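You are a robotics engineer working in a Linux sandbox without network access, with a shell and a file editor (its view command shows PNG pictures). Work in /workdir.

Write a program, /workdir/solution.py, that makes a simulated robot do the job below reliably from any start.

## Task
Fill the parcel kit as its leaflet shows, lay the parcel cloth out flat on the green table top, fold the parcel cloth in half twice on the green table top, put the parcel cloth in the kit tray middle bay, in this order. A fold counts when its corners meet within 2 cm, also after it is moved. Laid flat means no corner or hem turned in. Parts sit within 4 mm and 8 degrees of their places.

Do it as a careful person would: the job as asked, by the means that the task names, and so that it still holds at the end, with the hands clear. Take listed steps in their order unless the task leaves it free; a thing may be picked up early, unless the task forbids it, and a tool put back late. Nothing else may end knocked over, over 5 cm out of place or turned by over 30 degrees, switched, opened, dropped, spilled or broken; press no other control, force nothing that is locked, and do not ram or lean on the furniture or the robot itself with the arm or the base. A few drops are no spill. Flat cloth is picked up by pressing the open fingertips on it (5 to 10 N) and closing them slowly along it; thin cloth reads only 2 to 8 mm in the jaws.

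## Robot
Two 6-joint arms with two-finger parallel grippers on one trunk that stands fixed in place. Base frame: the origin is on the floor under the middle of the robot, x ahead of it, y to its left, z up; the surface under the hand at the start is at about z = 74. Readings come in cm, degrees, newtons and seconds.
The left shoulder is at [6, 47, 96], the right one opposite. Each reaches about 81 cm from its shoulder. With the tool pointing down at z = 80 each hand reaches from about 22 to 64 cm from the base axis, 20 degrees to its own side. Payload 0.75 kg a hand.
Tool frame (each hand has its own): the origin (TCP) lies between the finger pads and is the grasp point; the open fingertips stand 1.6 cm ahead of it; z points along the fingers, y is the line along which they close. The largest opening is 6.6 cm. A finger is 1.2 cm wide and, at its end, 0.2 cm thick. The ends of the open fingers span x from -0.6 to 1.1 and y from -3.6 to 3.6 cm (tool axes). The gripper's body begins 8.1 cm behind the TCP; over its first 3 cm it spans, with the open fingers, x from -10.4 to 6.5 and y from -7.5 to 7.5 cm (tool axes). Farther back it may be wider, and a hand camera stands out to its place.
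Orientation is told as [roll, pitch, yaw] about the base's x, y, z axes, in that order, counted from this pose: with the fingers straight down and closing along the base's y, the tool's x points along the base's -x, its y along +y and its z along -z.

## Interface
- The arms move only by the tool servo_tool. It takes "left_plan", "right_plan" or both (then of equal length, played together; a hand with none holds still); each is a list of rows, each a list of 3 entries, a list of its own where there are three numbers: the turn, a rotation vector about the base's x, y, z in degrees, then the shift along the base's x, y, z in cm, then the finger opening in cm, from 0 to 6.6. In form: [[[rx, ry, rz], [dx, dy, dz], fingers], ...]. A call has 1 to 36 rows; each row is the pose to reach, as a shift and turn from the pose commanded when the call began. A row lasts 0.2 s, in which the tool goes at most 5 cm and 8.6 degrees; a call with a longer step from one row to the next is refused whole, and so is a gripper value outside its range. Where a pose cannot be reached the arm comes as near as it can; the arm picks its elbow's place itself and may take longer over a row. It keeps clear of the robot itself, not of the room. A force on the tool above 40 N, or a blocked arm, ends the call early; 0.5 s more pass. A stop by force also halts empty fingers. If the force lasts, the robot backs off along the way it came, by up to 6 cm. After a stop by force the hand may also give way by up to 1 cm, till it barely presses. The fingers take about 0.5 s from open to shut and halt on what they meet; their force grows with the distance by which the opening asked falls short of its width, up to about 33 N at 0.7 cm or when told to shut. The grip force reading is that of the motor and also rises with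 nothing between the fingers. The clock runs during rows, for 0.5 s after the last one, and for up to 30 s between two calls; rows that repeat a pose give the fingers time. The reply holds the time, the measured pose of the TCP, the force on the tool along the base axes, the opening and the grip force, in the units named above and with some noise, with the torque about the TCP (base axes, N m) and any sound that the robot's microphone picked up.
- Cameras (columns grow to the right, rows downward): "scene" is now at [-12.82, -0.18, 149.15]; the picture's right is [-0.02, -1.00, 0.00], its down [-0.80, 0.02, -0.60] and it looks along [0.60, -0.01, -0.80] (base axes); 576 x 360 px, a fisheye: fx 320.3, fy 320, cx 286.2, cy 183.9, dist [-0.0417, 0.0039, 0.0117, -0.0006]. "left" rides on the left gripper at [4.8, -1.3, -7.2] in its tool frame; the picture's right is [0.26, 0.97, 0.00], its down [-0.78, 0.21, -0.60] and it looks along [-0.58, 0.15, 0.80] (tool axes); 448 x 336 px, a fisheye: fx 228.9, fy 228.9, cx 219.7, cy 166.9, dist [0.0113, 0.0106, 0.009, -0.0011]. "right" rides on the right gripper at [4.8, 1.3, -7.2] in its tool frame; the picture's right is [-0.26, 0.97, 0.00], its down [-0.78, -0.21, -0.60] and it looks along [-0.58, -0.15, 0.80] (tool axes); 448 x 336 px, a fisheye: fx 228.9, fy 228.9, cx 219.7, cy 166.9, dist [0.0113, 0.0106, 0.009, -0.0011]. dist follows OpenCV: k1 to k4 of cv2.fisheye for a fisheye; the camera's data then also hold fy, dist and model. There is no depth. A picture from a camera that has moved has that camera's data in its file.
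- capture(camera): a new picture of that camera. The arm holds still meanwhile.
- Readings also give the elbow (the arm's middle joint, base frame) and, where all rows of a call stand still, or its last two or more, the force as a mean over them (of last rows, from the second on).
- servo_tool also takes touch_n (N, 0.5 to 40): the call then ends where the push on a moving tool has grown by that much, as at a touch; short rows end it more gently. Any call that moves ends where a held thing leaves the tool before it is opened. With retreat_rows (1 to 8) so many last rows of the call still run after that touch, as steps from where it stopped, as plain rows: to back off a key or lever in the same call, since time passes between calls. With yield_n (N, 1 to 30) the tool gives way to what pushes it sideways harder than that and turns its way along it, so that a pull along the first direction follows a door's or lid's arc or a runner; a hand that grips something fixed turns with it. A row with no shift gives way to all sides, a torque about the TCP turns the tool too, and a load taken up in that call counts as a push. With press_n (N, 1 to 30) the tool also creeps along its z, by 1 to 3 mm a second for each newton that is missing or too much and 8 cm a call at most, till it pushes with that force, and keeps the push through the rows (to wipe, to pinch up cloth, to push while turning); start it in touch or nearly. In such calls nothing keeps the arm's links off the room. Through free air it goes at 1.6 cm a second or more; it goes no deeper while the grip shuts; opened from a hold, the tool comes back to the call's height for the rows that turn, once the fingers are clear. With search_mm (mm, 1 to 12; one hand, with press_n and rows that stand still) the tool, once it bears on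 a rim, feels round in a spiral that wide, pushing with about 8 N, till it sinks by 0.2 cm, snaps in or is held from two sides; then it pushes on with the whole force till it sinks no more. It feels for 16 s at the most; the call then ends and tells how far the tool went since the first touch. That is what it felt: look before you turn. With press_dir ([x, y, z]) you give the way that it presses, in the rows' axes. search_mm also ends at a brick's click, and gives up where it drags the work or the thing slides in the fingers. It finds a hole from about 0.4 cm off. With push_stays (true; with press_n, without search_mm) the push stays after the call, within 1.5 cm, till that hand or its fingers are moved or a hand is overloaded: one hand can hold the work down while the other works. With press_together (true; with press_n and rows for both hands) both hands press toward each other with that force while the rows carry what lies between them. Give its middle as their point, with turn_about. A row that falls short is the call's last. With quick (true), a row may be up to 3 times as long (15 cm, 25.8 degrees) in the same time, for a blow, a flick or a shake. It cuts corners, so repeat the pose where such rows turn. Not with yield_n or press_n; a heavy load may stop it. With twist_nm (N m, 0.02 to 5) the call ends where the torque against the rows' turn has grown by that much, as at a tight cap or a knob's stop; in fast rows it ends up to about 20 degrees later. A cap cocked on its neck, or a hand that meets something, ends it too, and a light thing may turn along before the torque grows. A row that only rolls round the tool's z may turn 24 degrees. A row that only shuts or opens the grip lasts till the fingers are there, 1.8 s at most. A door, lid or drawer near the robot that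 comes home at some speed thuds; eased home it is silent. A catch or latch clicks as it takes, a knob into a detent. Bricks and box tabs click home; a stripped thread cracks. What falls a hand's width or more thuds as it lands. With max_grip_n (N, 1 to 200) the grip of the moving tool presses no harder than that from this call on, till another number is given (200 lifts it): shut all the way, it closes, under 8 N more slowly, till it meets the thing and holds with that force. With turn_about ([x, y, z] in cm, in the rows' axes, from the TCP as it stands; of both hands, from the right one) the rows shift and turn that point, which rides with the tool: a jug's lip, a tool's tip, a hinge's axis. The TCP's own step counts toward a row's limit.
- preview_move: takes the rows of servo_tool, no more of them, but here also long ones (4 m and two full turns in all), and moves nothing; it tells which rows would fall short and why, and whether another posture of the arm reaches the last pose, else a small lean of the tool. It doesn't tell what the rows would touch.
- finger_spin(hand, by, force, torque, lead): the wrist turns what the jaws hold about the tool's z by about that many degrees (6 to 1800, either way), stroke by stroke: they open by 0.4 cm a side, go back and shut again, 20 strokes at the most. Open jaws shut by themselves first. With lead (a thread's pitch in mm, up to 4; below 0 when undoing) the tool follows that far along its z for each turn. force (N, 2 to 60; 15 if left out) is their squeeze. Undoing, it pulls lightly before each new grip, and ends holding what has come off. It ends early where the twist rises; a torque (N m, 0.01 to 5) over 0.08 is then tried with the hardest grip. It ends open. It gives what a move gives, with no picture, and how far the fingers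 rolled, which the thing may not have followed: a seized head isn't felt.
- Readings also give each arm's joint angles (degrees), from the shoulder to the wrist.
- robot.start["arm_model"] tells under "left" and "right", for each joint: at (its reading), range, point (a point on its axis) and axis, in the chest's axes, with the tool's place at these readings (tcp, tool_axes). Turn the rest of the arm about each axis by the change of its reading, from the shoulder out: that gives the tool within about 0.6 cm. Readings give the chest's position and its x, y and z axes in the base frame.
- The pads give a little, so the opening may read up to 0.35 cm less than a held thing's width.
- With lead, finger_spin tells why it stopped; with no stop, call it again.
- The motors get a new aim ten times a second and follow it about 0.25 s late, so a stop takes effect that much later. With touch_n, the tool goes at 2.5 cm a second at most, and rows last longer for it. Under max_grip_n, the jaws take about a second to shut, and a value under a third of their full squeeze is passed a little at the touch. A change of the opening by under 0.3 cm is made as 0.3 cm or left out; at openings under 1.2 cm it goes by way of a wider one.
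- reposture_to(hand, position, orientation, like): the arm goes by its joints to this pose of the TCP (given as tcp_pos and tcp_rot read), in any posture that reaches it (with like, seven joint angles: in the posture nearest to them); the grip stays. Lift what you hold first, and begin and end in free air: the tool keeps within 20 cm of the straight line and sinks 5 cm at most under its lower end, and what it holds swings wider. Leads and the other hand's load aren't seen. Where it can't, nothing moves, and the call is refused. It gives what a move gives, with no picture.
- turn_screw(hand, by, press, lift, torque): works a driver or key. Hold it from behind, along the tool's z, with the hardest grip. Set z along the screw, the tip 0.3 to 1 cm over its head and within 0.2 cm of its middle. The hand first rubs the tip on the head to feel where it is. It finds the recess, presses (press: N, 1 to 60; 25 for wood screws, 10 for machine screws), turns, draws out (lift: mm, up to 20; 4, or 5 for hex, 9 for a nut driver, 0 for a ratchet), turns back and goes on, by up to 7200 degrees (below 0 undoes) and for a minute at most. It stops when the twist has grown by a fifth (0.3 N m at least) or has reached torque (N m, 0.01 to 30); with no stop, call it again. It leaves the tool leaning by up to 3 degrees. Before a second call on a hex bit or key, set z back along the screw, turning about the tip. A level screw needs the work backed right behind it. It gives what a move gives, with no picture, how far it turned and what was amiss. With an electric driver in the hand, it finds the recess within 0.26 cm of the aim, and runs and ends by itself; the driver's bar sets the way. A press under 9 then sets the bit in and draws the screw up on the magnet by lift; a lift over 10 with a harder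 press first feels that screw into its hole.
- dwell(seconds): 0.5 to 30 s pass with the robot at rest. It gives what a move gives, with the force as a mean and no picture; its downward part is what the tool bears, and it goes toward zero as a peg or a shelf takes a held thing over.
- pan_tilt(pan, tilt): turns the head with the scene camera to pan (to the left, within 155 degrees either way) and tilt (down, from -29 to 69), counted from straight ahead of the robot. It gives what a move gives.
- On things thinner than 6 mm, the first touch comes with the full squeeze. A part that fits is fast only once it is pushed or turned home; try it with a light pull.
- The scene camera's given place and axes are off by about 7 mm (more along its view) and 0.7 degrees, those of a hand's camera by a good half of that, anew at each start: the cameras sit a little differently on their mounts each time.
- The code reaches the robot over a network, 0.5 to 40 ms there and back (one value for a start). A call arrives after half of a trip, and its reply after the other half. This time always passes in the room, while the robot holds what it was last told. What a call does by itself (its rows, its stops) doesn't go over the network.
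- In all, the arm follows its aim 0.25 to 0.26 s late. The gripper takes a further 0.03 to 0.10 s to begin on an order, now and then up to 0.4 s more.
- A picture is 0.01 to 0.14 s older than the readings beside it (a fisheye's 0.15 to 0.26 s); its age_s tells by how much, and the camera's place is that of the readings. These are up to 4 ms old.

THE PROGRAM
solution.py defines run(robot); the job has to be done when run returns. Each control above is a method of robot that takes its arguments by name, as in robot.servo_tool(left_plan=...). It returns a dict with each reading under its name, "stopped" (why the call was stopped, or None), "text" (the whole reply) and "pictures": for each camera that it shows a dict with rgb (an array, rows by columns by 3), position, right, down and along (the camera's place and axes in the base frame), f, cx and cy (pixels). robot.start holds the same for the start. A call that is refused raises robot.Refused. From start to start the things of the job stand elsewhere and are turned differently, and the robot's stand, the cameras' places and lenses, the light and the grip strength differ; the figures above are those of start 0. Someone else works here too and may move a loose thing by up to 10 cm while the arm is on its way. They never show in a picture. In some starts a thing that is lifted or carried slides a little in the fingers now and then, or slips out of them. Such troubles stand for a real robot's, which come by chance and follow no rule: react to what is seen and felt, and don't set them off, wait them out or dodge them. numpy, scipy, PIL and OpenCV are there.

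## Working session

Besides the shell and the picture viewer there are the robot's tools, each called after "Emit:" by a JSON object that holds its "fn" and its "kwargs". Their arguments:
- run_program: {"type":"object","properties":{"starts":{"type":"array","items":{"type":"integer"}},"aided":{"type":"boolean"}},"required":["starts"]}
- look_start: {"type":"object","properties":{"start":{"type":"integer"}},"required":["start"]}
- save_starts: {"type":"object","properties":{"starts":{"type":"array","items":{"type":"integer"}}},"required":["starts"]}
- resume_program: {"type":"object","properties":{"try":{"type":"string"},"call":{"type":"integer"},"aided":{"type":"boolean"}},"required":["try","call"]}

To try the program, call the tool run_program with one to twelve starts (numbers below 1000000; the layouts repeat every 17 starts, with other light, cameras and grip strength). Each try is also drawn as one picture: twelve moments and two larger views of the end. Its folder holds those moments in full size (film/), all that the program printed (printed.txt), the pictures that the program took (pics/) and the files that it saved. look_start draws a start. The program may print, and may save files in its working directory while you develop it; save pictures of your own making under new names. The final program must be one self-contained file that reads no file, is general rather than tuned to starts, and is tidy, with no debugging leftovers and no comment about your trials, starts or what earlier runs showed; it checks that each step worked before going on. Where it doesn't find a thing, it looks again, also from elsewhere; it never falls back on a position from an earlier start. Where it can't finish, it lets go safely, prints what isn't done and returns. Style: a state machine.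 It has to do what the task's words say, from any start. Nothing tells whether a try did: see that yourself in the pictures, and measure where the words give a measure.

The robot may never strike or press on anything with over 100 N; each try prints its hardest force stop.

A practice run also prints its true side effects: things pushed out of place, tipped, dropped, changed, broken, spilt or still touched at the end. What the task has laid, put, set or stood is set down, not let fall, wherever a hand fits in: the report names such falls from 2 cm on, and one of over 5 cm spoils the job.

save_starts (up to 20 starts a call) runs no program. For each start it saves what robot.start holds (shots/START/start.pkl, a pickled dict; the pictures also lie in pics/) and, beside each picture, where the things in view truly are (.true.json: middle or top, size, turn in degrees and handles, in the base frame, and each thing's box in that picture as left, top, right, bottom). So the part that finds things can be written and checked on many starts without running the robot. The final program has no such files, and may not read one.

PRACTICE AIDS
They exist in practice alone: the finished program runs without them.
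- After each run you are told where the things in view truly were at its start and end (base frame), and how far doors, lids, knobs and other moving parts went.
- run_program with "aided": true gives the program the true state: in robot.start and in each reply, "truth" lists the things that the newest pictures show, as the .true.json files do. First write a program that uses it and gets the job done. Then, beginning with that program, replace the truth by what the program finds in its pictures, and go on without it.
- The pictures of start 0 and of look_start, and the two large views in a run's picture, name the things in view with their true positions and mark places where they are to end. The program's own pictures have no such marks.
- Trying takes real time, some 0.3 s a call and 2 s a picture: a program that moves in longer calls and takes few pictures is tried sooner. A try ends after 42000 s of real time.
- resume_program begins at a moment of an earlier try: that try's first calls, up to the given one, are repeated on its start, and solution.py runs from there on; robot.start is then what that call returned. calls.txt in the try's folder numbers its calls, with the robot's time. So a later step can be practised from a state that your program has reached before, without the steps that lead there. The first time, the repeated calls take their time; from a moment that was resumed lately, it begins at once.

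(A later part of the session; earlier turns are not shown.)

```bash
cd /workdir && cat src/b_vision.py
```

```text
# ---------------------------------------------------------------- pictures

# Each material runs from a lit to a shaded end in (log R/G, log G/B, log G), all taken
# relative to the table top in the same picture; the last number is its spread in colour.
MATERIALS = {
    "table": ((0.00, 0.00, 0.15), (0.04, -0.01, -0.9), 0.050),
    "black": ((0.37, -0.21, -0.5), (0.35, -0.17, -1.9), 0.055),
    "robot": ((0.36, -0.13, -0.6), (0.33, -0.05, -2.2), 0.055),
    "pink": ((0.63, -0.26, 0.35), (0.72, -0.27, -0.6), 0.045),
    "cavity": ((0.75, -0.28, -0.6), (0.95, -0.28, -1.5), 0.060),
    "wood": ((0.61, 0.17, 0.25), (0.72, 0.30, -0.9), 0.045),
    "thread": ((0.50, 0.12, 0.45), (0.50, 0.15, -0.5), 0.045),
    "amber": ((0.62, 0.50, 0.25), (0.70, 1.15, -0.4), 0.085),
    "cap": ((-0.20, 0.16, 0.25), (-0.42, 0.30, -0.5), 0.070),
    "white": ((0.35, -0.14, 0.90), (0.35, -0.12, -0.2), 0.030),
    "tinted": ((0.34, -0.05, 0.45), (0.28, 0.08, -0.35), 0.032),
    "cloth": ((0.41, -0.10, 0.70), (0.42, -0.05, -0.6), 0.030),
    "wax": ((0.85, -0.20, 0.05), (1.50, -0.03, -0.9), 0.085),
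    "dark wax": ((1.08, -0.09, -1.1), (1.70, 0.05, -2.0), 0.110),
    "handle": ((0.62, -0.05, -0.5), (0.78, 0.12, -1.4), 0.075),
}
STAND = (np.array([-30.0, -59.0, 0.0]), np.array([17.9, 59.0, 83.7]))


class View:
    """A picture, the pose of its camera, and which pixels the robot itself hides."""

    def __init__(self, picture, frame, reference=None):
        self.lens = tuple(picture[k] for k in ("f", "fy", "cx", "cy", "dist"))
        self.frame = frame
        self.rgb = np.asarray(picture["rgb"], np.uint8)
        self.hidden = np.zeros(self.rgb.shape[:2], np.uint8)
        self.arm = self.q = None
        self.floor = 0.0
        logs = self.logs().reshape(-1, 3)[::5]
        green = logs[(logs[:, 0] < -0.14) & (logs[:, 1] > 0.05) & (logs[:, 2] > 3.8)]
        if len(green) < 0.02 * len(logs) and reference is not None:
            self.reference = reference
        else:
            green = green[norm(green[:, :2] - np.median(green[:, :2], 0)) < 0.08]
            self.reference = np.median(green, 0)
        self.maps = None

    def logs(self):
        L = np.log(cv2.GaussianBlur(self.rgb.astype(np.float32), (0, 0), 0.7) + 4)
        return np.dstack([L[..., 0] - L[..., 1], L[..., 1] - L[..., 2], L[..., 1]])

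    def share(self, *materials):
        """For each pixel, the chance that it shows one of these materials."""
        if self.maps is None:
            colour = self.logs() - self.reference.astype(np.float32)
            noise = 0.015 * np.exp(-np.minimum(colour[..., 2], 0))
            odds = {}
            for name, (lit, shaded, spread) in MATERIALS.items():
                scale = np.float32([1 / spread, 1 / spread, 1 / 0.16])
                way = np.float32(np.subtract(shaded, lit)) * scale
                miss = (colour - np.float32(lit)) * scale
                miss -= np.clip(miss @ way / (way @ way), 0, 1)[..., None] * way
                widen = 1 + (noise / spread) ** 2
                square = (miss[..., 0] ** 2 + miss[..., 1] ** 2) / widen + miss[..., 2] ** 2
                odds[name] = (1 + square / 6) ** -4.5
            total = sum(odds.values()) + 0.004
            self.maps = {name: np.uint8(255 * value / total) for name, value in odds.items()}
        return sum(self.maps[name].astype(np.float32) for name in materials) / 255

    def covered(self):
        """For each pixel, how surely it shows something other than the green top; glare bleaches colours."""
        logs = self.logs()
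        glare = np.clip((logs[..., 2] - 5.25) / 0.2, 0, 1)
        return np.clip((logs[..., 0] - np.float32(self.reference[0]) + 0.13 * glare - 0.15) / 0.2, 0, 1)

    @property
    def eye(self):
        return pos(self.frame)

    def pixel(self, points):
        local = (np.asarray(points) - self.eye) @ self.frame[:3, :3]
        f, fy, cx, cy, k = self.lens
        radius = norm(local[..., :2]) + 1e-9
        angle = np.minimum(np.arctan2(radius, local[..., 2]), 1.6)
        a2 = angle * angle
        bent = angle * (1 + a2 * (k[0] + a2 * (k[1] + a2 * (k[2] + a2 * k[3])))) / radius
        return np.stack([cx + f * bent * local[..., 0], cy + fy * bent * local[..., 1]], -1)

    def hide(self, points, grow=0):
        """Marks the convex body with these corners as hidden."""
        a, b = np.triu_indices(len(points), 1)
        share = np.linspace(0, 1, 5)[:, None, None]
        pixels = self.pixel((points[a] * share + points[b] * (1 - share)).reshape(-1, 3))
        hull = cv2.convexHull(np.int32(pixels.round()))
        cv2.fillConvexPoly(self.hidden, hull, 1)
        if grow:
            cv2.polylines(self.hidden, [hull], True, 1, 2 * grow)

    def hide_fingers(self, T, opening):
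        for finger in finger_points(opening, (TIP, -5, -7)):
            self.hide(apply(T, finger), 4)
        dark = cv2.morphologyEx(np.uint8(self.share("black", "robot") > 0.3), cv2.MORPH_OPEN, np.ones((3, 3)))
        self.hidden &= cv2.dilate(cv2.morphologyEx(dark, cv2.MORPH_CLOSE, np.ones((9, 9))), np.ones((7, 7)))

    def hide_balls(self, centres, radii):
        for (u, v), size in zip(self.pixel(centres), self.lens[0] * radii / norm(centres - self.eye)):
            cv2.circle(self.hidden, (int(u), int(v)), int(size) + 2, 1, -1)

    def sees(self, points):
        u = self.pixel(points)
        height, width = self.hidden.shape
        inside = (u > 2).all(-1) & (u < (width - 3, height - 3)).all(-1)
        inside &= norm(u - self.lens[2:4]) < 1.08 * self.lens[0]
        rays = points - self.eye
        drop = np.clip((STAND[1][2] - self.eye[2]) / np.minimum(rays[..., 2], -1e-6), 0, 1)
        behind_stand = (drop < 1) & (self.eye[0] + drop * rays[..., 0] < STAND[1][0])
        inside &= points[..., 2] > self.floor
        return inside & ~behind_stand & (sample(self.hidden, u, cv2.INTER_NEAREST) == 0)


def sample(image, pixels, how=cv2.INTER_LINEAR):
    flat = np.float32(pixels).reshape(-1, 2)
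    count = len(flat)
    flat = np.vstack([flat, np.zeros((1024 - count % 1024, 2), np.float32)]).reshape(-1, 1024, 2)
    values = cv2.remap(image, flat, None, how, borderMode=cv2.BORDER_REPLICATE)
    return values.reshape((-1,) + image.shape[2:])[:count].reshape(np.shape(pixels)[:-1] + image.shape[2:])


class Chart:
    """A grid over a level patch, rows along x and columns along y."""

    def __init__(self, low, high, step):
        self.low, self.step = np.array(low[:2], float), step
        axes = [np.arange(a, b, step) for a, b in zip(low[:2], high[:2])]
        self.xy = mesh(*axes).reshape(len(axes[0]), len(axes[1]), 2)

    def draw(self, view, image, z):
        """The image as it lies at height z, and where the view sees it."""
        points = on_table(self.xy, z - TABLE)
        return sample(image, view.pixel(points)), view.sees(points)

    def place(self, cells):
        return self.low + self.step * np.asarray(cells, float)

    def cell(self, xy):
        return (np.asarray(xy)[..., :2] - self.low) / self.step


# ---------------------------------------------------------------- shapes

def box_distance(points, half):
    beyond = np.abs(points) - half
    return norm(np.maximum(beyond, 0)) + np.minimum(beyond.max(-1), 0)


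def line_edge(a, b, outward, step=0.45):
    a, b = np.array([*a, 0.0]), np.array([*b, 0.0])
    count = max(2, int(norm(b - a) / step))
    points = a + (np.arange(count)[:, None] + 0.5) / count * (b - a)
    return np.hstack([points, np.tile(np.r_[unit(b - a), outward, 0], (count, 1))])


def box_edges(x, half_x, half_y, sense=1, trim=0.15):
    return ([line_edge((x - half_x + trim, s * half_y), (x + half_x - trim, s * half_y), (0, s * sense))
             for s in (1, -1)]
            + [line_edge((x + s * half_x, trim - half_y), (x + s * half_x, half_y - trim), (s * sense, 0))
               for s in (1, -1)])


def ring(count):
    return turn(2, (np.arange(count) + 0.5) * 360 / count)[..., 0]


class Slab:
    """A thing known by its level top, in which its origin lies; x is its long axis."""

    def evidence(self, view, chart, z):
        values, seen = chart.draw(view, view.share(*self.materials), z)
        return np.float32((2 * values - 1) * seen)

    def search(self, views, low, high, z, yaws, count=3):
        """The likeliest level poses whose origin lies between low and high."""
        step = 0.35
        margin = round((norm(self.half[:2]) + 1.5) / step) * step
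        chart = Chart(np.array(low[:2]) - margin, np.array(high[:2]) + margin + step, step)
        evidence = sum(self.evidence(view, chart, z) for view in views) / len(views)
        cells = Chart((-margin, -margin), (margin + step / 2,) * 2, step).xy
        found = []
        for yaw in yaws:
            pattern = np.float32(self.pattern(cells @ turn(2, yaw)[:2, :2]))
            scores = cv2.matchTemplate(evidence, pattern, cv2.TM_CCORR) / np.abs(pattern).sum()
            for _ in range(count):
                _, score, _, (j, i) = cv2.minMaxLoc(scores)
                found.append((score, chart.place((i, j)) + margin, yaw))
                cv2.circle(scores, (j, i), 8, -1, -1)
        best = []
        for score, xy, yaw in sorted(found, key=lambda entry: -entry[0]):
            if all(norm(xy - b[1]) > 2.5 or abs(wrap(yaw - b[2], 180)) > 12 for b in best):
                best.append((score, xy, yaw))
        return [pose([*xy, z], turn(2, yaw)) for _, xy, yaw in best[:count]]

    def edges(self, T, eye):
        return apply(T, self.lines[:, :3]), self.lines[:, 3:6] @ T[:3, :3].T, self.lines[:, 6:] @ T[:3, :3].T

    def distance(self, points):
        return box_distance(points + self.half[2] * Z, self.half)

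    def beside(self, T, spots):
        """How far these spots lie outside its outline."""
        return box_distance(apply(inv(T), on_table(spots))[..., :2], self.half[:2])


class Block(Slab):
    """A foam block; holes are (x, half width, whether square)."""

    half = np.array([12.4, 2.6, 2.0])
    top = TABLE + 4
    width, squeeze, give = 5.2, 7, 2.2
    skin = mesh(np.linspace(-12.4, 12.4, 13), (-2.6, 2.6), (-4.0, 0.0))

    def __init__(self, name, materials, holes):
        self.name, self.materials, self.holes = name, materials, holes
        lines = box_edges(0, *self.half[:2])
        for x, size, square in holes:
            if square:
                lines += box_edges(x, size, size, -1, 0.0)
            else:
                radial = ring(int(15 * size))
                lines.append(np.hstack([x * X + size * radial, np.cross(Z, radial), -radial]))
        self.lines = np.vstack(lines)

    def squashed(self, width):
        """The block as it looks between fingers that read this width."""
        block, share = copy.copy(self), min(1.0, (width + 0.12) / self.width)
        block.lines, block.skin = self.lines * np.tile((1, share, 1), 3), self.skin * (1, share, 1)
        return block

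    def pattern(self, xy):
        beyond = (np.abs(xy) - self.half[:2]).max(-1)
        weights = np.where(beyond < 0, 1.0, np.where(beyond < 1.2, -1.0, 0.0))
        for x, size, _ in self.holes:
            weights[norm(xy - (x, 0)) < size] = -1.0
        return weights

    def evidence(self, view, chart, z):
        if "black" not in self.materials:
            return super().evidence(view, chart, z)
        brightness = view.logs()[..., 2] - view.reference[2]
        top = view.share(*self.materials) * np.clip((brightness + 1.25) / 0.3, 0.3, 1)
        values, seen = chart.draw(view, np.float32(top), z)
        return np.float32((2 * values - 1) * seen)

    def respond(self, view, T, profile, width):
        """How much each place along each profile looks like the rim of the top face."""
        inner = apply(T, self.lines[:, :3] - 0.35 * self.lines[:, 6:])
        seen = view.sees(inner)
        own = sample(view.share(*self.materials), view.pixel(inner))
        colours = np.log(sample(view.rgb, view.pixel(inner)) + 8.0)
        if (seen & (own > 0.3)).sum() < 10:
            return np.zeros(profile(0).shape[:2])
        top = np.median(colours[seen & (own > 0.3)], 0)
        miss = np.log((profile(-3) + profile(-4) + profile(-5)) / 3 + 8) - top
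        shade = miss.mean(-1)
        alike = np.exp(-0.5 * ((shade / 0.27) ** 2 + (norm(miss - shade[..., None]) / 0.09) ** 2))
        step = norm(profile(-1) + profile(-3) - profile(1) - profile(3)) / 2 / np.exp(top).mean()
        return alike * np.sqrt(step / 0.09) * 0.8


class Tray(Slab):
    name = "kit tray"
    materials = ("wood",)
    half = np.array([12.9, 15.6, 1.5])
    top = TABLE + 3
    SIDE_BAY = 12.57
    MIDDLE_BAY = (12.5, 9.45)
    FLOOR = -2.6

    def __init__(self):
        self.lines = np.vstack(box_edges(0, 12.75, 15.45, 1, 0.6)
                               + [line_edge((-12, s * 9.7), (12, s * 9.7), (0, s)) for s in (1, -1)])

    def distance(self, points):
        bay = box_distance(points - (50 + self.FLOOR) * Z, (*self.MIDDLE_BAY, 50))
        return np.maximum(super().distance(points), -bay)

    def pieces(self):
        """The corners of convex pieces that cover it when it is filled."""
        return [mesh((-12.9, 12.9), (-15.6, 15.6), (-3, 0)), mesh((-11, 11), (-14.3, 14.3), (0, 6.6))]

    def pattern(self, xy):
        beyond = (np.abs(xy) - self.half[:2]).max(-1)
        return np.where(beyond < -2, 0.1, np.where(beyond < 0, 1.0, np.where(beyond < 1.5, -1.0, 0.0)))

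    def respond(self, view, T, profile, width):
        """How much each place along each profile looks like the bright top of a thin wall."""
        gap = np.clip(np.round(0.55 * width), 3, 9).astype(int)
        middle = (profile(-1) + profile(0) + profile(1)) / 3
        a, b = (middle[..., :2].sum(-1) - profile(s * gap)[..., :2].sum(-1) for s in (1, -1))
        woody = (middle[..., 0] > 1.08 * middle[..., 1]) & (middle[..., 1] > 1.12 * middle[..., 2])
        return woody * np.sqrt(np.maximum(0.8 * np.minimum(a, b) + 0.1 * (a + b), 0) / 12)


class Leaflet:
    """A board that leans back on a prop; its origin is the middle of its lower edge."""
    name = "leaflet"
    WIDTH, DEPTH, TOP = 42.0, 19.3, np.array([13.2, 0.0, 26.5])

    def distance(self, points):
        return np.max([points @ np.cross(unit(self.TOP), Y), points[..., 0] - self.DEPTH,
                       box_distance(points[..., 1:], (self.WIDTH / 2, self.TOP[2]))], 0)

    def pieces(self):
        """The corners of convex pieces that cover it."""
        ends = np.linspace(-0.53, 0.53, 5)[:, None, None] * self.WIDTH * Y + [-0.3 * X, self.TOP + Z, self.DEPTH * X]
        return [np.vstack(pair) for pair in zip(ends, ends[1:])]

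    def outline(self, grow):
        up, across = unit(self.TOP), np.linspace(-0.48, 0.48, 30)[:, None] * self.WIDTH * Y
        sides = [np.linspace(0.05, 0.95, 14)[:, None] * self.TOP + s * (self.WIDTH / 2 + grow) * Y for s in (1, -1)]
        return np.vstack([across - grow * up, across[::2] + self.TOP + grow * up] + sides)

    def search(self, views):
        """The likeliest pose, and its score: paper inside the outline, and none outside."""
        def best(spots, yaws, grow):
            poses = pose(on_table(np.repeat(spots, len(yaws), 0)), turn(2, np.tile(yaws, len(spots))))
            inner, outer = (apply(poses, self.outline(g)) for g in (-grow, grow))
            steps = counts = 0
            for view in views:
                paper, seen = view.share("white", "cloth", "tinted"), view.sees(inner)
                steps += ((sample(paper, view.pixel(inner)) - sample(paper, view.pixel(outer))) * seen).sum(1)
                counts += seen.sum(1)
            scores = steps / (counts + 20)
            return scores.max(), poses[scores.argmax()]

        _, T = best(mesh(np.arange(40, 70, 1.5), np.arange(-10, 55, 1.5)), np.arange(-12, 13, 4), 1.0)
        _, T = best(around(pos(T), 2, 0.4), heading(T[:, 0]) + np.arange(-4, 5), 0.6)
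        return best(around(pos(T), 0.6, 0.15), heading(T[:, 0]) + np.arange(-3, 4) / 3, 0.35)


class Heap:
    """The cloth as a soft obstacle, from its mask on a chart."""
    name = "parcel cloth"

    def __init__(self, chart, mask):
        outside, inside = (cv2.distanceTransform(np.uint8(m), cv2.DIST_L2, 5) for m in (~mask, mask))
        self.chart, self.gaps = chart, np.float32(chart.step * (outside - inside))

    def distance(self, points):
        gaps = sample(self.gaps, self.chart.cell(points)[..., ::-1])
        above = points[..., 2] - TABLE - np.clip(-1.2 * gaps, 0, 5.5)
        return np.where(gaps > 0, np.hypot(gaps, above), above) + 0.5


class Part:
    """A slim part along z, its origin in its foot, made of convex pieces.

    A piece is (materials, [(z, radius), ...]); grip is the height at which it is held;
    akin are the materials that it resembles in some light.
    """

    squeeze, give = 14, 0.6

    def __init__(self, name, pieces, grip, sides=24, reversible=False, akin=()):
        self.name, self.pieces, self.grip, self.sides, self.reversible = name, pieces, grip, sides, reversible
        self.akin = akin
        self.profile = np.array([level for _, levels in pieces for level in levels])
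        self.length, self.radius = self.profile.max(0)
        self.materials = tuple({m for materials, _ in pieces for m in materials})
        self.width = 2 * np.interp(grip, *self.profile.T)
        corners = ring(sides) / np.cos(np.pi / sides) ** (sides == 4)
        self.hulls = [np.vstack([r * corners + z * Z for z, r in levels]) for _, levels in pieces]
        self.skin = np.vstack([self.radius * ring(6) + z * Z for z in np.linspace(0, self.length, 5)])

    def distance(self, points):
        radial = np.abs(points[..., :2]).max(-1) if self.sides == 4 else norm(points[..., :2])
        return box_distance(np.stack([radial, points[..., 2] - self.length / 2], -1), (self.radius, self.length / 2))

    def likeness(self, view):
        return view.share(*self.materials) + 0.45 * view.share(*self.akin)

    def edges(self, T, eye):
        """Points on the outline and on square ends as seen from eye, with the directions along and across them."""
        ray = unit(apply(T, self.length / 2 * Z) - eye)
        across = unit(np.cross(ray, X if abs(ray[0]) < 0.8 else Y))
        axes = np.array([across, np.cross(ray, across), ray]).T

        def flat(points):
            local = (points - eye) @ axes
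            return local[:, :2] / np.maximum(local[:, 2:], 0.5)

        corners = [apply(T, hull) for hull in self.hulls]
        corners = [c[cv2.convexHull(np.float32(1000 * flat(c)), returnPoints=False).ravel()] for c in corners]
        points, along, outward = [], [], []
        for own in corners:
            sides = np.roll(own, -1, 0) - own
            counts = np.maximum(norm(np.cross(sides, unit(own - eye))) / 0.22, 1).astype(int)
            index = np.repeat(np.arange(len(own)), counts)
            share = (np.arange(len(index)) - (np.cumsum(counts) - counts)[index] + 0.5) / counts[index]
            p = own[index] + share[:, None] * sides[index]
            n = unit(np.cross(sides[index], p - eye))
            n *= np.sign(((p - own.mean(0)) * n).sum(1))[:, None]
            free = np.ones(len(p), bool)
            for other in corners:
                if other is not own:
                    polygon = flat(other)
                    side = np.roll(polygon, -1, 0) - polygon
                    offset = flat(p + 0.1 * n)[:, None] - polygon
                    cross = side[:, 0] * offset[..., 1] - side[:, 1] * offset[..., 0]
                    free &= (cross > 0).any(1) & (cross < 0).any(1)
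            points.append(p[free])
            along.append(unit(sides[index])[free])
            outward.append(n[free])
        for end, side in itertools.product((0, 1), (X, Y, -X, -Y) * (self.sides == 4)):
            middle = apply(T, self.radius * side + end * self.length * Z)
            normal, line = T[:3, :3] @ side, T[:3, :3] @ np.cross(Z, side)
            if min(unit(eye - middle) @ normal, unit(eye - middle) @ T[:3, 2] * (2 * end - 1)) > 0.2:
                points.append(middle + np.linspace(-0.8, 0.8, 7)[:, None] * self.radius * line)
                along.append([line] * 7)
                outward.append([normal] * 7)
        return np.vstack(points), np.vstack(along), np.vstack(outward)

    def respond(self, view, T, profile, width):
        """How much each place along each profile looks like this part's outline."""
        own = self.likeness(view)
        inside = (profile(-3, own) + profile(-5, own) + profile(-7, own)) / 3
        outside = (profile(3, own) + profile(5, own) + profile(7, own)) / 3
        near, far = profile(-1) + profile(-2), profile(1) + profile(2)
        step = norm(near - far) / ((near + far).mean(-1) / 2 + 30)
        return np.sqrt(np.clip(inside + 0.05, 0, 0.7) * (1 - 0.8 * outside) * step / 0.03)

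    def score(self, view, feet, axes):
        """For many placements: colour evidence for the part (about -1 to 1), and how much of it is in view."""
        rays = unit(feet + axes * self.length / 2 - view.eye)
        side = unit(np.cross(axes, rays) + 1e-4 * X)
        up = np.cross(rays, side)
        slant = np.abs((axes * rays).sum(-1))[:, None]
        rim = np.maximum(0.35, 2.2 * norm(feet - view.eye)[:, None] / view.lens[0])
        inner, outer = [], []
        for (materials, levels), z in itertools.product(self.pieces, np.linspace(0.04, 0.96, 9) * self.length):
            if levels[0][0] <= z < levels[-1][0]:
                r = np.interp(z, *np.array(levels).T)
                middle = feet + z * axes
                inner += [(materials, middle + s * r * side) for s in (-0.55, 0, 0.55)]
                outer += [middle + s * (self.radius + rim) * side for s in (-1, 1)]
        for z, s in ((0, -1), (self.length, 1)):
            outer += [feet + z * axes + s * (self.radius * slant + rim) * up + k * self.radius * side
                      for k in (-0.6, -0.2, 0.2, 0.6)]
        own = self.likeness(view)
        points = np.array([p for _, p in inner])
        pixels, seen = view.pixel(points), view.sees(points)
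        inside = sample(own, pixels)
        if len(self.pieces) > 1:
            for materials, _ in self.pieces:
                rows = [m == materials for m, _ in inner]
                inside[rows] = (inside[rows] + sample(view.share(*materials), pixels[rows])) / 2
        outer = np.array(outer)
        seen_outside = view.sees(outer)
        outside = (sample(own, view.pixel(outer)) * seen_outside).sum(0) / np.maximum(seen_outside.sum(0), 1)
        value = (inside * seen).sum(0) / np.maximum(seen.sum(0), 1) - outside
        return value, np.minimum(seen.mean(0), seen_outside.mean(0)) ** 2

    def lying(self, xy, yaw):
        R = turn(2, yaw) @ turn(1, 90)
        return pose(on_table(xy, self.profile[0, 1]) - self.length / 2 * R[..., 2], R)

    def rate(self, views, poses):
        values, weights = np.array([self.score(view, pos(poses), poses[:, :3, 2]) for view in views]).swapaxes(0, 1)
        return (values * weights).sum(0) / (weights.sum(0) + 0.15)

    def search(self, views, spots, lying, count=4):
        """The likeliest (score, pose) on the table at these spots, standing or lying."""
        height = self.radius if lying else 0.55 * self.length
        middles = on_table(spots, height)
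        votes = [(sample(view.share(*self.materials), view.pixel(middles)) - 0.3) * view.sees(middles)
                 for view in views]
        spots = spots[np.sum(votes, 0) > 0]
        if not len(spots):
            return []
        if lying:
            spots = spots[::1 + len(spots) // 700]
            yaws = np.arange(0, 180 if self.reversible else 360, 10)
            poses = self.lying(np.repeat(spots, len(yaws), 0), np.tile(yaws, len(spots)))
        else:
            poses = pose(on_table(spots))
        scores = self.rate(views, poses)
        middles = pos(poses) + self.length / 2 * poses[:, :3, 2]
        best = []
        while len(best) < count and scores.max() > 0.15:
            k = scores.argmax()
            best.append((scores[k], poses[k]))
            scores[norm(middles - middles[k]) < (1.8 if lying else 2.5)] = 0
        return best


class Fit:
    """A shape's pose, refined on its edges in some views.

    slack is the doubt about the first pose: degrees about, then cm along, the axes of frame.
    """

    def __init__(self, views, shape, T, slack, reaches=(5, 3, 2), frame=None, trust=4.0):
        frame = pose(pos(T)) if frame is None else frame
        basis = np.kron(np.eye(2), frame[:3, :3])
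        basis[3:, :3] = np.radians(np.cross(frame[:3, :3].T, pos(T) - pos(frame))).T
        basis *= slack
        x = np.zeros(6)
        self.T = T
        for reach in reaches:
            found = [self.measure(view, shape, reach) for view in views]
            rows, misses, strong = (np.concatenate(column) for column in zip(*found))
            J, misses = rows[strong] @ basis, misses[strong]
            step = np.zeros(6)
            for scale in np.geomspace(reach, max(0.35, reach / 6), 5):
                weights = trust / (1 + ((misses - J @ step) / scale) ** 2) / max(1, scale) ** 2
                step = np.linalg.solve(J.T * weights @ J + np.eye(6), J.T @ (weights * misses) - x)
            x += step
            twist = basis @ x
            self.T = pose(pos(T) + twist[3:], rot(twist[:3]) @ T[:3, :3])
        good = np.abs(misses - J @ step) < 0.9
        self.count = int(good.sum())
        self.quality = self.count / (len(strong) + 10)
        self.information = rows[strong][good].T @ rows[strong][good]

    def measure(self, view, shape, reach):
        """For each edge point in view: its motion across the edge for a twist, its miss, and if it was found."""
        points, along, outward = shape.edges(self.T, view.eye)
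        u = view.pixel(points)
        slopes = np.stack([(view.pixel(points + 0.01 * axis) - u) / 0.01 for axis in (X, Y, Z)], -1)
        tangent = unit(np.einsum("nij,nj->ni", slopes, along))
        normal = tangent[:, ::-1] * (1, -1)
        width = np.einsum("ni,nij,nj->n", normal, slopes, outward)
        normal *= np.sign(width)[:, None]
        steps = np.arange(-2 * reach - 10, 2 * reach + 11)
        zoom = np.maximum(1, view.lens[0] / norm(points - view.eye) / 15)
        normal, tangent = normal * zoom[:, None], tangent * zoom[:, None]
        grid = u[:, None] + 0.5 * steps[:, None] * normal[:, None]
        columns, lines, cache = np.arange(10, len(steps) - 10), np.arange(len(u))[:, None], {}

        def profile(shift, image=None):
            """Values along each normal, moved outward by shift half pixels."""
            key = image is None
            if key not in cache:
                source = view.rgb.astype(np.float32) if key else image
                cache[key] = sum(sample(source, grid + s * tangent[:, None]) for s in (-1, 0, 1)) / 3
            return cache[key][lines, columns + np.reshape(shift, (-1, 1))]

        response = shape.respond(view, self.T, profile, np.abs(width) / zoom)
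        best = np.clip((response * np.exp(-0.1 * (steps[columns] / reach) ** 2)).argmax(1), 1, len(columns) - 2)
        a, b, c = (response[lines[:, 0], best + k] for k in (-1, 0, 1))
        misses = 0.5 * (steps[columns][best] + np.clip(0.5 * (a - c) / np.minimum(a - 2 * b + c, -1e-6), -1, 1))
        across = np.einsum("ni,nij->nj", normal, slopes) / zoom[:, None] ** 2
        rows = np.hstack([np.radians(np.cross(points - pos(self.T), across)), across])
        seen = view.sees(points)
        return rows[seen], misses[seen], ((b > 1) & (b >= a) & (b >= c))[seen]


TRAY = Tray()
BLACK = Block("black foam block", ("black", "robot"),
              [(-9.0, 1.82, False), (-3.0, 1.72, False), (3.0, 1.72, False), (9.0, 1.82, False)])
PINK = Block("pink foam block", ("pink",),
             [(-9.3, 1.12, False), (-4.65, 0.92, True), (0, 1.32, False), (4.65, 0.92, True), (9.3, 1.12, False)])
REEL = Part("thread reel", [(("thread",), [(0, 1.68), (6.2, 1.68)])], 5.5, reversible=True, akin=("wood",))
BOTTLE = Part("gum bottle", [(("amber", "cloth"), [(0, 1.6), (5.4, 1.6), (6.3, 1.05)]),
                             (("cap",), [(6.3, 1.05), (7.9, 1.05)])], 5.2, akin=("white", "tinted"))
CANDLE = Part("candle", [(("white", "tinted"), [(0, 1.0), (8.0, 1.0)])], 6.7, akin=("cloth",))
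WAX = Part("wax stick", [(("wax", "dark wax"), [(0, 0.8), (9.0, 0.8)])], 7.5, sides=4, reversible=True,
           akin=("handle",))
SEAL = Part("parcel seal", [(("amber",), [(0, 1.22), (0.45, 1.22), (1.0, 0.55)]), (("amber",), [(1.0, 0.5), (1.7, 0.5)]),
                            (("handle",), [(1.7, 0.6), (5.0, 1.25), (7.6, 1.15), (8.4, 0.45)])], 6.6)
LEAFLET = Leaflet()
```

```bash
cd /workdir && cat dev/dbg.py dev/e5.py dev/t25.py dev/ck.py dev/t23.py; sed -n 1,8p src/e_find.py
```

```text
import numpy as np, pickle, cv2, time, os
from PIL import Image
np.set_printoptions(suppress=True,linewidth=220,precision=2)
QUIET=[False]; ECHO=[False]; STATE={'t':0,'n':0}
def fmt(a):
    if isinstance(a,np.ndarray) and a.shape==(4,4):
        return 'P(%.2f %.2f %.2f|x %.1f|z %.3f %.3f %.3f)'%(*a[:3,3],np.degrees(np.arctan2(a[1,0],a[0,0])),*a[:3,2])
    if isinstance(a,(float,np.floating)): return '%.2f'%a
    if isinstance(a,(list,tuple)): return '('+' '.join(fmt(x) for x in a)+')'
    return str(a)
def log(*a):
    s='[%d %.0f] '%(STATE['n'],STATE['t'])+' '.join(fmt(x) for x in a)
    if ECHO[0]: print(s)
    elif not QUIET[0]:
        with open('log.txt','a') as f: f.write(s+'\n')
def keep(name,obj):
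    if ECHO[0] or QUIET[0]: return
    os.makedirs('keep',exist_ok=True)
    pickle.dump(obj,open('keep/%s.pkl'%name,'wb'))
def overlay(view,items=(),z=1):
    im=view.rgb.copy(); im[view.hidden>0]=im[view.hidden>0]//2+np.uint8([0,0,50])
    im=cv2.resize(im,None,fx=z,fy=z,interpolation=cv2.INTER_CUBIC)
    for k,it in enumerate(items):
        P=it[0].edges(it[1],view.eye)[0] if isinstance(it,tuple) else np.reshape(it,(-1,3))
        for u in (view.pixel(P)+.5)*z-.5: cv2.circle(im,(int(round(u[0])),int(round(u[1]))),1 if isinstance(it,tuple) else 2,[(0,255,255),(255,255,0),(255,0,255)][k%3],-1)
    return im
def snap(name,view,items=()):
    if ECHO[0] or QUIET[0]: return
    os.makedirs('dbg',exist_ok=True)
    im=view if isinstance(view,np.ndarray) else overlay(view,items,2)
    Image.fromarray(im).save('dbg/%04d_%s.jpg'%(STATE['n'],name.replace(' ','_')),quality=90)
def truth(thing):
    """the true entry nearest to a thing's supposed middle, as text"""
    try:
        T=thing.T;m=thing.middle if hasattr(thing.shape,'length') else T[:3,3]-T[:3,2]*thing.shape.half[2]
        t=min((t for t in STATE['truth'] if t['name']==thing.shape.name),key=lambda t:np.linalg.norm(t['centre']-m))
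        return 'mine-true %s true %s yaw %s tilt %s'%((m-t['centre']).round(2),t['centre'],t.get('yaw'),t.get('tilt'))
    except Exception as e: return ''
def _shared(G): return {k:v for k,v in G.items() if k in ('TRAY','BLACK','PINK','REEL','BOTTLE','CANDLE','WAX','SEAL','LEAFLET')}
def checkpoint(job,state,G):
    if ECHO[0] or QUIET[0]: return
    ids={id(v):k for k,v in _shared(G).items()};ids[id(job.rig.robot)]='robot'
    class P(pickle.Pickler):
        def persistent_id(s,o):
            if isinstance(o,type) and G.get(o.__name__) is o: return 'class '+o.__name__
            return ids.get(id(o))
        def reducer_override(s,o):
            if type(o).__name__=='View': return (object.__new__,(type(o),),dict(o.__dict__,maps=None))
            return NotImplemented
    os.makedirs('keep',exist_ok=True)
    P(open('keep/ck%04d.pkl'%STATE['n'],'wb'),2).dump((job,state,dict(STATE)))
def restore(path,robot,G):
    class U(pickle.Unpickler):
        def persistent_load(s,k): return robot if k=='robot' else G[k[6:]] if k.startswith('class ') else G[k]
    job,state,st=U(open(path,'rb')).load();STATE.update(st)
    return job,state
def resumed(robot,G):
    """(job,state) if this run is a resume; dev/resume.json maps 'time' of the moment to a checkpoint"""
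    import glob,json
    if robot.start.get('time',0)<1: return None
    best=None
    for d in open('/workdir/dev/resume.txt').read().split():
        for l in open(f'/workdir/runs/{d}/log.txt'):
            if ' CHECKPOINT ' in l:
                w=l.split();k=w.index('CHECKPOINT');miss=abs(float(w[k+2])-robot.start['left_tcp_pos'][0])+abs(float(w[k+3])-robot.start['right_tcp_pos'][1])+abs(float(w[k+4])-robot.start['time'])/20
                if best is None or miss<=best[0]: best=(miss,f'/workdir/runs/{d}/keep/ck%04d.pkl'%int(w[k+1]))
    job,state=restore(best[1],robot,G);log('resumed',best)
    return job,state
def mark(job,state,G):
    log('STATE',state,'CHECKPOINT',STATE['n'],job.rig.left.fk(job.rig.left.q)[0,3],job.rig.right.fk(job.rig.right.q)[1,3],float(STATE['t']))
    checkpoint(job,state,G)
# ---- cloth
V={}; BIAS=[np.eye(4)]
def tc():
    return next((t for t in STATE.get('truth') or [] if t['name']=='parcel cloth'),None)
def own():
    t=tc(); return None if not t or 'own_corners' not in t else np.array(t['own_corners'])@BIAS[0][:3,:3].T+BIAS[0][:3,3]
def view(c,v,name='v'):
    if ECHO[0] or QUIET[0]: return
    name+='-'+(v.arm.name if v.arm else 'scene'); snap(name,v.rgb)
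    if V.get('keep'): keep('view%04d_%s'%(STATE['n'],name),dict(rgb=v.rgb,lens=v.lens,frame=v.frame,hidden=v.hidden,reference=v.reference,arm=v.arm and v.arm.name,truth=STATE.get('truth') or [],tcps=[b.tcp for b in c.rig.arms],bias=BIAS[0],tray=c.finder.tray.T,leaflet=c.finder.leaflet.T))
def status(name):
    C=own()
    if C is not None:
        D=np.linalg.norm(C[:,None]-C,axis=-1)
        log('TRUE',name,C.round(2).tolist(),'open',tc()['lies_open'],'top',tc()['top_z'],'d01 %.1f d32 %.1f d03 %.1f d12 %.1f max %.1f'%(D[0,1],D[3,2],D[0,3],D[1,2],D.max()))
def shots(c,name):
    if not V.get('shots'): return
    for a in [a for a in c.rig.arms if a.tcp[0,3]>18 and abs(a.tcp[1,3])<56][:2]+[None]*(name!='pinched'): view(c,c.rig.picture(a),name)
    status(name); log('widths',[a.width for a in c.rig.arms],[a.tcp[:3,3] for a in c.rig.arms])
def crease(c,across):
    C=own()
    if C is None: return ''
    out=[]
    for a,b in (c.rig.arms,c.rig.arms[::-1]):
        p,q=[x.tcp[:3,:3]@(.25,0,1.6)+x.tcp[:3,3] for x in (a,b)]; d=(C-p)@across; near=np.linalg.norm(C-p,axis=1)<np.linalg.norm(C-q,axis=1)
        out.append(d[near].round(2).tolist())
    return 'true offsets %s'%out
def outline(c,vs):
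    status('look')
    if ECHO[0] or QUIET[0]: return
    o=c.outline; m=o.middle; H=27; st=H/195; g=np.arange(H,-H,-st)[:390]; P=np.stack(np.meshgrid(g+m[0],g+m[1],[74.15],indexing='ij'),-1)[:,:,0]; acc=0;w=0
    for v in vs:
        k=v.sees(P)*(1/np.linalg.norm(P-v.eye,axis=-1))**8; u=v.pixel(P).astype(np.float32); acc=acc+k[...,None]*cv2.remap(v.rgb,u[...,0],u[...,1],cv2.INTER_LINEAR); w=w+k
    im=np.ascontiguousarray(np.uint8(acc/(w[...,None]+1e-40))); U=lambda p:(int(round((m[1]+H-p[1])/st)),int(round((m[0]+H-p[0])/st)))
    for p,s in zip(o.rim,o.sure): cv2.circle(im,U(p),0,(0,0,255) if s else (255,0,255))
    for k,p in enumerate(own() if own() is not None else []): cv2.circle(im,U(p),2,(255,0,0),-1); cv2.putText(im,str(k),U(p-(2,0,0)),0,.4,(255,0,0),1)
    for k in o.corners()[:6]:
        a=np.radians(k.inward); cv2.line(im,U(k.point),U(k.point+2.3*np.array([np.cos(a),np.sin(a),0])),(0,255,255),1); cv2.putText(im,'%d'%(100*k.score),U(k.point+(1,0,0)),0,.45,(255,255,0),1)
    cv2.putText(im,'%.0f %.0f'%tuple(m[:2]),(300,385),0,.45,(255,255,255),1); snap('top',im)
def behind(corner,folds,share):
    """the true verdict, where there is one"""
    C=own()
    if C is None or not V.get('true behind'): return share
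    near=C[np.argsort(np.linalg.norm(C[:,:2]-corner[:2],axis=1))[:2*folds]]
    low=near[:,2].min()<75.6; log('true behind',low,near[:,2]); return float(low)
# dev driver: whole job, with variants, error capture and a real-time cap
import os, time, traceback
def bias(job):
    A, B = [], []
    for t in job.finder.parts:
        c = [np.array(u['centre']) for u in dbg.STATE.get('truth') or [] if u['name'] == t.shape.name]
        if t.T is not None and c:
            c = min(c, key=lambda p: norm(p - t.middle))
            if norm(c - t.middle) < 2.5: A.append(c[:2]); B.append(t.middle[:2])
    if len(A) > 3:
        A, B = np.array(A), np.array(B); a, b = A - A.mean(0), B - B.mean(0)
        ang = np.degrees(np.arctan2((a[:, 0] * b[:, 1] - a[:, 1] * b[:, 0]).sum(), (a * b).sum()))
        R = turn(2, ang); dbg.BIAS[0] = pose(np.r_[B.mean(0), 0] - R @ np.r_[A.mean(0), 0], R); log('BIAS', len(A), ang, B.mean(0) - A.mean(0))
def run(robot):
    if (again := dbg.resumed(robot, globals())): job, state = again
    else: job, state = Job(robot), 'wake'
    s = int(os.getcwd().split('start')[-1]); t0 = time.time()
    dbg.V.update(shots=1, keep=1, D=4)
    if s % 3 == 1: dbg.V.update(stow=(5.5, 3.4, 3.4, 1), slant=0.7)
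    if s % 6 == 3: dbg.V.update(stow=(6.4, 2.4, 6.0, 0), slant=0.05)
    def wrap_state(name, f):
        def g(job):
            if time.time() - t0 > 60 * 115 and name not in ('finish', 'stow', 'check'):
                log('TIME UP'); dbg.status('end'); return 'done'
            try:
                n = f(job)
                if name == 'survey': bias(job)
                return n
            except Retry: raise
            except Exception as e:
                log('EXCEPTION', traceback.format_exc()); raise Retry('EXCEPTION ' + repr(e)[:80])
        return g
    Job.STATES = {k: wrap_state(k, f) for k, f in Job.STATES.items()}
    Job.PATIENCE = 11
    job.run(state)
    if job.kit.slot and job.calibrated and time.time() - t0 < 60 * 90:
        log('KIT SKIPPED'); print('kit skipped')
        for slot in job.kit.slots: slot.thing = slot.thing or True
        job.run('inspect')
    log('REAL MIN', (time.time() - t0) / 60)
# in-hand benchmark: candidate fits for each sample -> dev/inhand_fits.pkl
import sys; sys.path.insert(0,'/workdir/dev')
from ck import *
from multiprocessing import Pool
D=pickle.load(open('/workdir/dev/inhand.pkl','rb')); SH={s.name:s for s in (REEL,BOTTLE,CANDLE,WAX,SEAL)}
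# the pose as gripped: the first prior of each hold
last=None
for o in D:
    h=inv(o['tcp'])@o['T']
    grips=[int(l[1:].split()[0]) for l in open('/workdir/runs/'+o['run']+'/log.txt') if '] grip ' in l]
    if last is None or last['run']!=o['run'] or any(last['n']<g<o['n'] for g in grips): first=h
    o['first']=first; last=o
def one(o):
    cv2.setNumThreads(1)
    rgb,lens,frame,hidden,ref,tcp,T,name,w=pickle.load(open(o['fn'],'rb')); shape=SH[name]
    view=View(dict(zip(("f","fy","cx","cy","dist"),lens),rgb=rgb),frame,ref); view.hidden=hidden; taken=o['first']; T=tcp@taken
    x,z,tilt=mesh(np.linspace(-1.2,1.2,9),np.linspace(-3,2,15),np.linspace(-36,36,19)).T
    poses=tcp@pose(np.c_[x,0*x,z],turn(1,tilt))@taken
    scores=shape.rate([view],poses)-0.02*(np.abs(x)+np.abs(z)+np.abs(tilt)/15); starts=[T]
    for _ in range(4):
        k=scores.argmax(); starts.append(poses[k]); scores[(np.abs(z-z[k])<0.8)&(np.abs(tilt-tilt[k])<9)]=-9
    y=tcp[:3,1]; fr=pose(pos(tcp),np.array([np.cross(y,T[:3,2]),y,T[:3,2]]).T); sp=6 if shape.sides==4 else .01
    fits=[Fit([view],shape,T,sl,(7,4,2),fr,tr) for sl,tr in (((0.5,0.7,sp,0.1,0.06,0.05),1.0),((0.7,1.2,sp,0.15,0.12,0.05),1.0),((0.7,1.0,sp/2,0.12,0.1,0.03),4.0),((1,2.5,sp,0.3,0.15,0.02),4.0))]+[Fit([view],shape,s,(0.7,4,sp/2,0.25,0.1,0.5),(8,5,3,2),fr) for s in starts]
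    mid=lambda T: apply(T,shape.length/2*Z)
    return [dict(count=f.count,q=f.quality,c=shape.rate([view],f.T[None])[0],move=(mid(f.T)-mid(T))@tcp[:3,:3],turn=rotvec(f.T[:3,:3]@T[:3,:3].T)@tcp[:3,:3],err=(mid(f.T)-o['true'])@tcp[:3,:3],terr=np.degrees(np.arccos(min(1,abs(f.T[2,2]))))-min(o['tilt'],180-o['tilt'])) for f in fits]
with Pool(2) as p: F=p.map(one,D)
pickle.dump((D,F),open('/workdir/dev/inhand_fits.pkl','wb'))
# load a checkpoint offline: job=load('009_start15',36)
import sys,pickle,json,glob,time; sys.path.insert(0,'/workdir/dev')
import dbg; dbg.QUIET[0]=True
import lib; from lib import *
from PIL import Image
from cam import mont
class R:
    class Refused(Exception): pass
def load(run,n):
    fs=sorted(glob.glob(f'/workdir/runs/{run}/keep/ck*.pkl')); f=[f for f in fs if int(f[-8:-4])<=n][-1]
    return dbg.restore(f,R(),vars(lib))[0]
def shot(job,run,name):
    """the program's picture pics/NAME as a view"""
    p=json.load(open(f'/workdir/runs/{run}/pics/{name}.json')); p['rgb']=np.array(Image.open(f'/workdir/runs/{run}/pics/{name}.png').convert('RGB')); return p
def view_at(run,n,width=6.6,job=None):
    d=f'/workdir/runs/{run}'; caps=[int(l.split()[0]) for l in open(d+'/calls.txt') if ' capture' in l]
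    pics=[f.split('/')[-1][:-4] for f in sorted(glob.glob(d+'/pics/*.png')) if '/000_' not in f]
    job=job or load(run,n-1); name=pics[caps.index(n)]; p=shot(job,run,name)
    if 'scene' in name: return job,View(p,job.rig.calibration.scene if job.rig.calibration else camera_pose(p),job.rig.reference)
    a=getattr(job.rig,name[4:]); m0=job.rig.calibration.mounts[job.rig.arms.index(a)]
    st=pickle.load(open(f'/workdir/shots/{int(run.split("start")[1])}/start.pkl','rb')); a0=Arm(a.name,st)
    off=pos(camera_pose(st['pictures'][a.name]))-pos(a0.fk(a0.q)@m0)
    a.q=a.ik(shifted(camera_pose(p),-off)@inv(m0))[0]
    v=View(p,a.tcp@a.mount,job.rig.reference); v.arm=a; v.hide_fingers(a.tcp,width); return job,v
# the kit states on the kinematic stand-in (perception stubbed)
import sys,time; sys.path.insert(0,'/workdir/dev')
import fake,dbg,lib; from lib import *
G=vars(lib); dbg.ECHO[0]=False; dbg.QUIET[0]=True; L=[]
lib.log=lambda *a: L.append(a)
for s in eval(sys.argv[1]):
    job=fake.make(G,s,False); kit=job.kit; lib.holds=lambda a,sh: True
    real_sight,real_shows,real_spot=kit.sight_host,kit.shows,kit.spot
    def guard(f,keep):
        def g(*a):
            saved=[(t,None if t.T is None else t.T.copy()) for t in job.rig.things]
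            try: f(*a)
            except Retry as e: pass
            for t,T in saved: t.T=T
            return True
        return g
    kit.sight_host=guard(real_sight,0); kit.shows=guard(real_shows,0); kit.spot=guard(real_spot,0); job.finder.refresh=lambda v:None
    def insp(arm):
        arm.load.T=arm.tcp@arm.held; v=job.rig.picture(arm); v.hide(apply(arm.load.T,arm.load.shape.skin),5); return v
    kit.inspect=insp
    st='take'; out=[]
    while job.progress<3 and len(out)<14:
        t0=time.process_time()
        try: n=job.STATES[st](job)
        except Retry as e: n='recover'; out.append('RETRY '+str(e)); break
        out.append('%s %.0f'%(st,time.process_time()-t0)); st=n
    print(s,out,[dbg.fmt(a[1:]) for a in L if a[0] in ('vantage',)],'t',job.rig.robot.t); L.clear()
# ---------------------------------------------------------------- finding things

class Finder:
    """Keeps the places of the things up to date."""

    SIGHTS = ((0, 20, 0, 32), (-85, 10, 0, 27), (-45, 35, 22, 30), (0, -12, 0, 26),
              (45, 35, -22, 30), (90, 10, 0, 27), (140, 5, 0, 28))
    LOOKOUTS = ((26, 0), (26, 22), (26, -22), (48, -14), (48, 10), (28, 45), (60, -10), (45, 40), (55, -40), (30, -60))
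```

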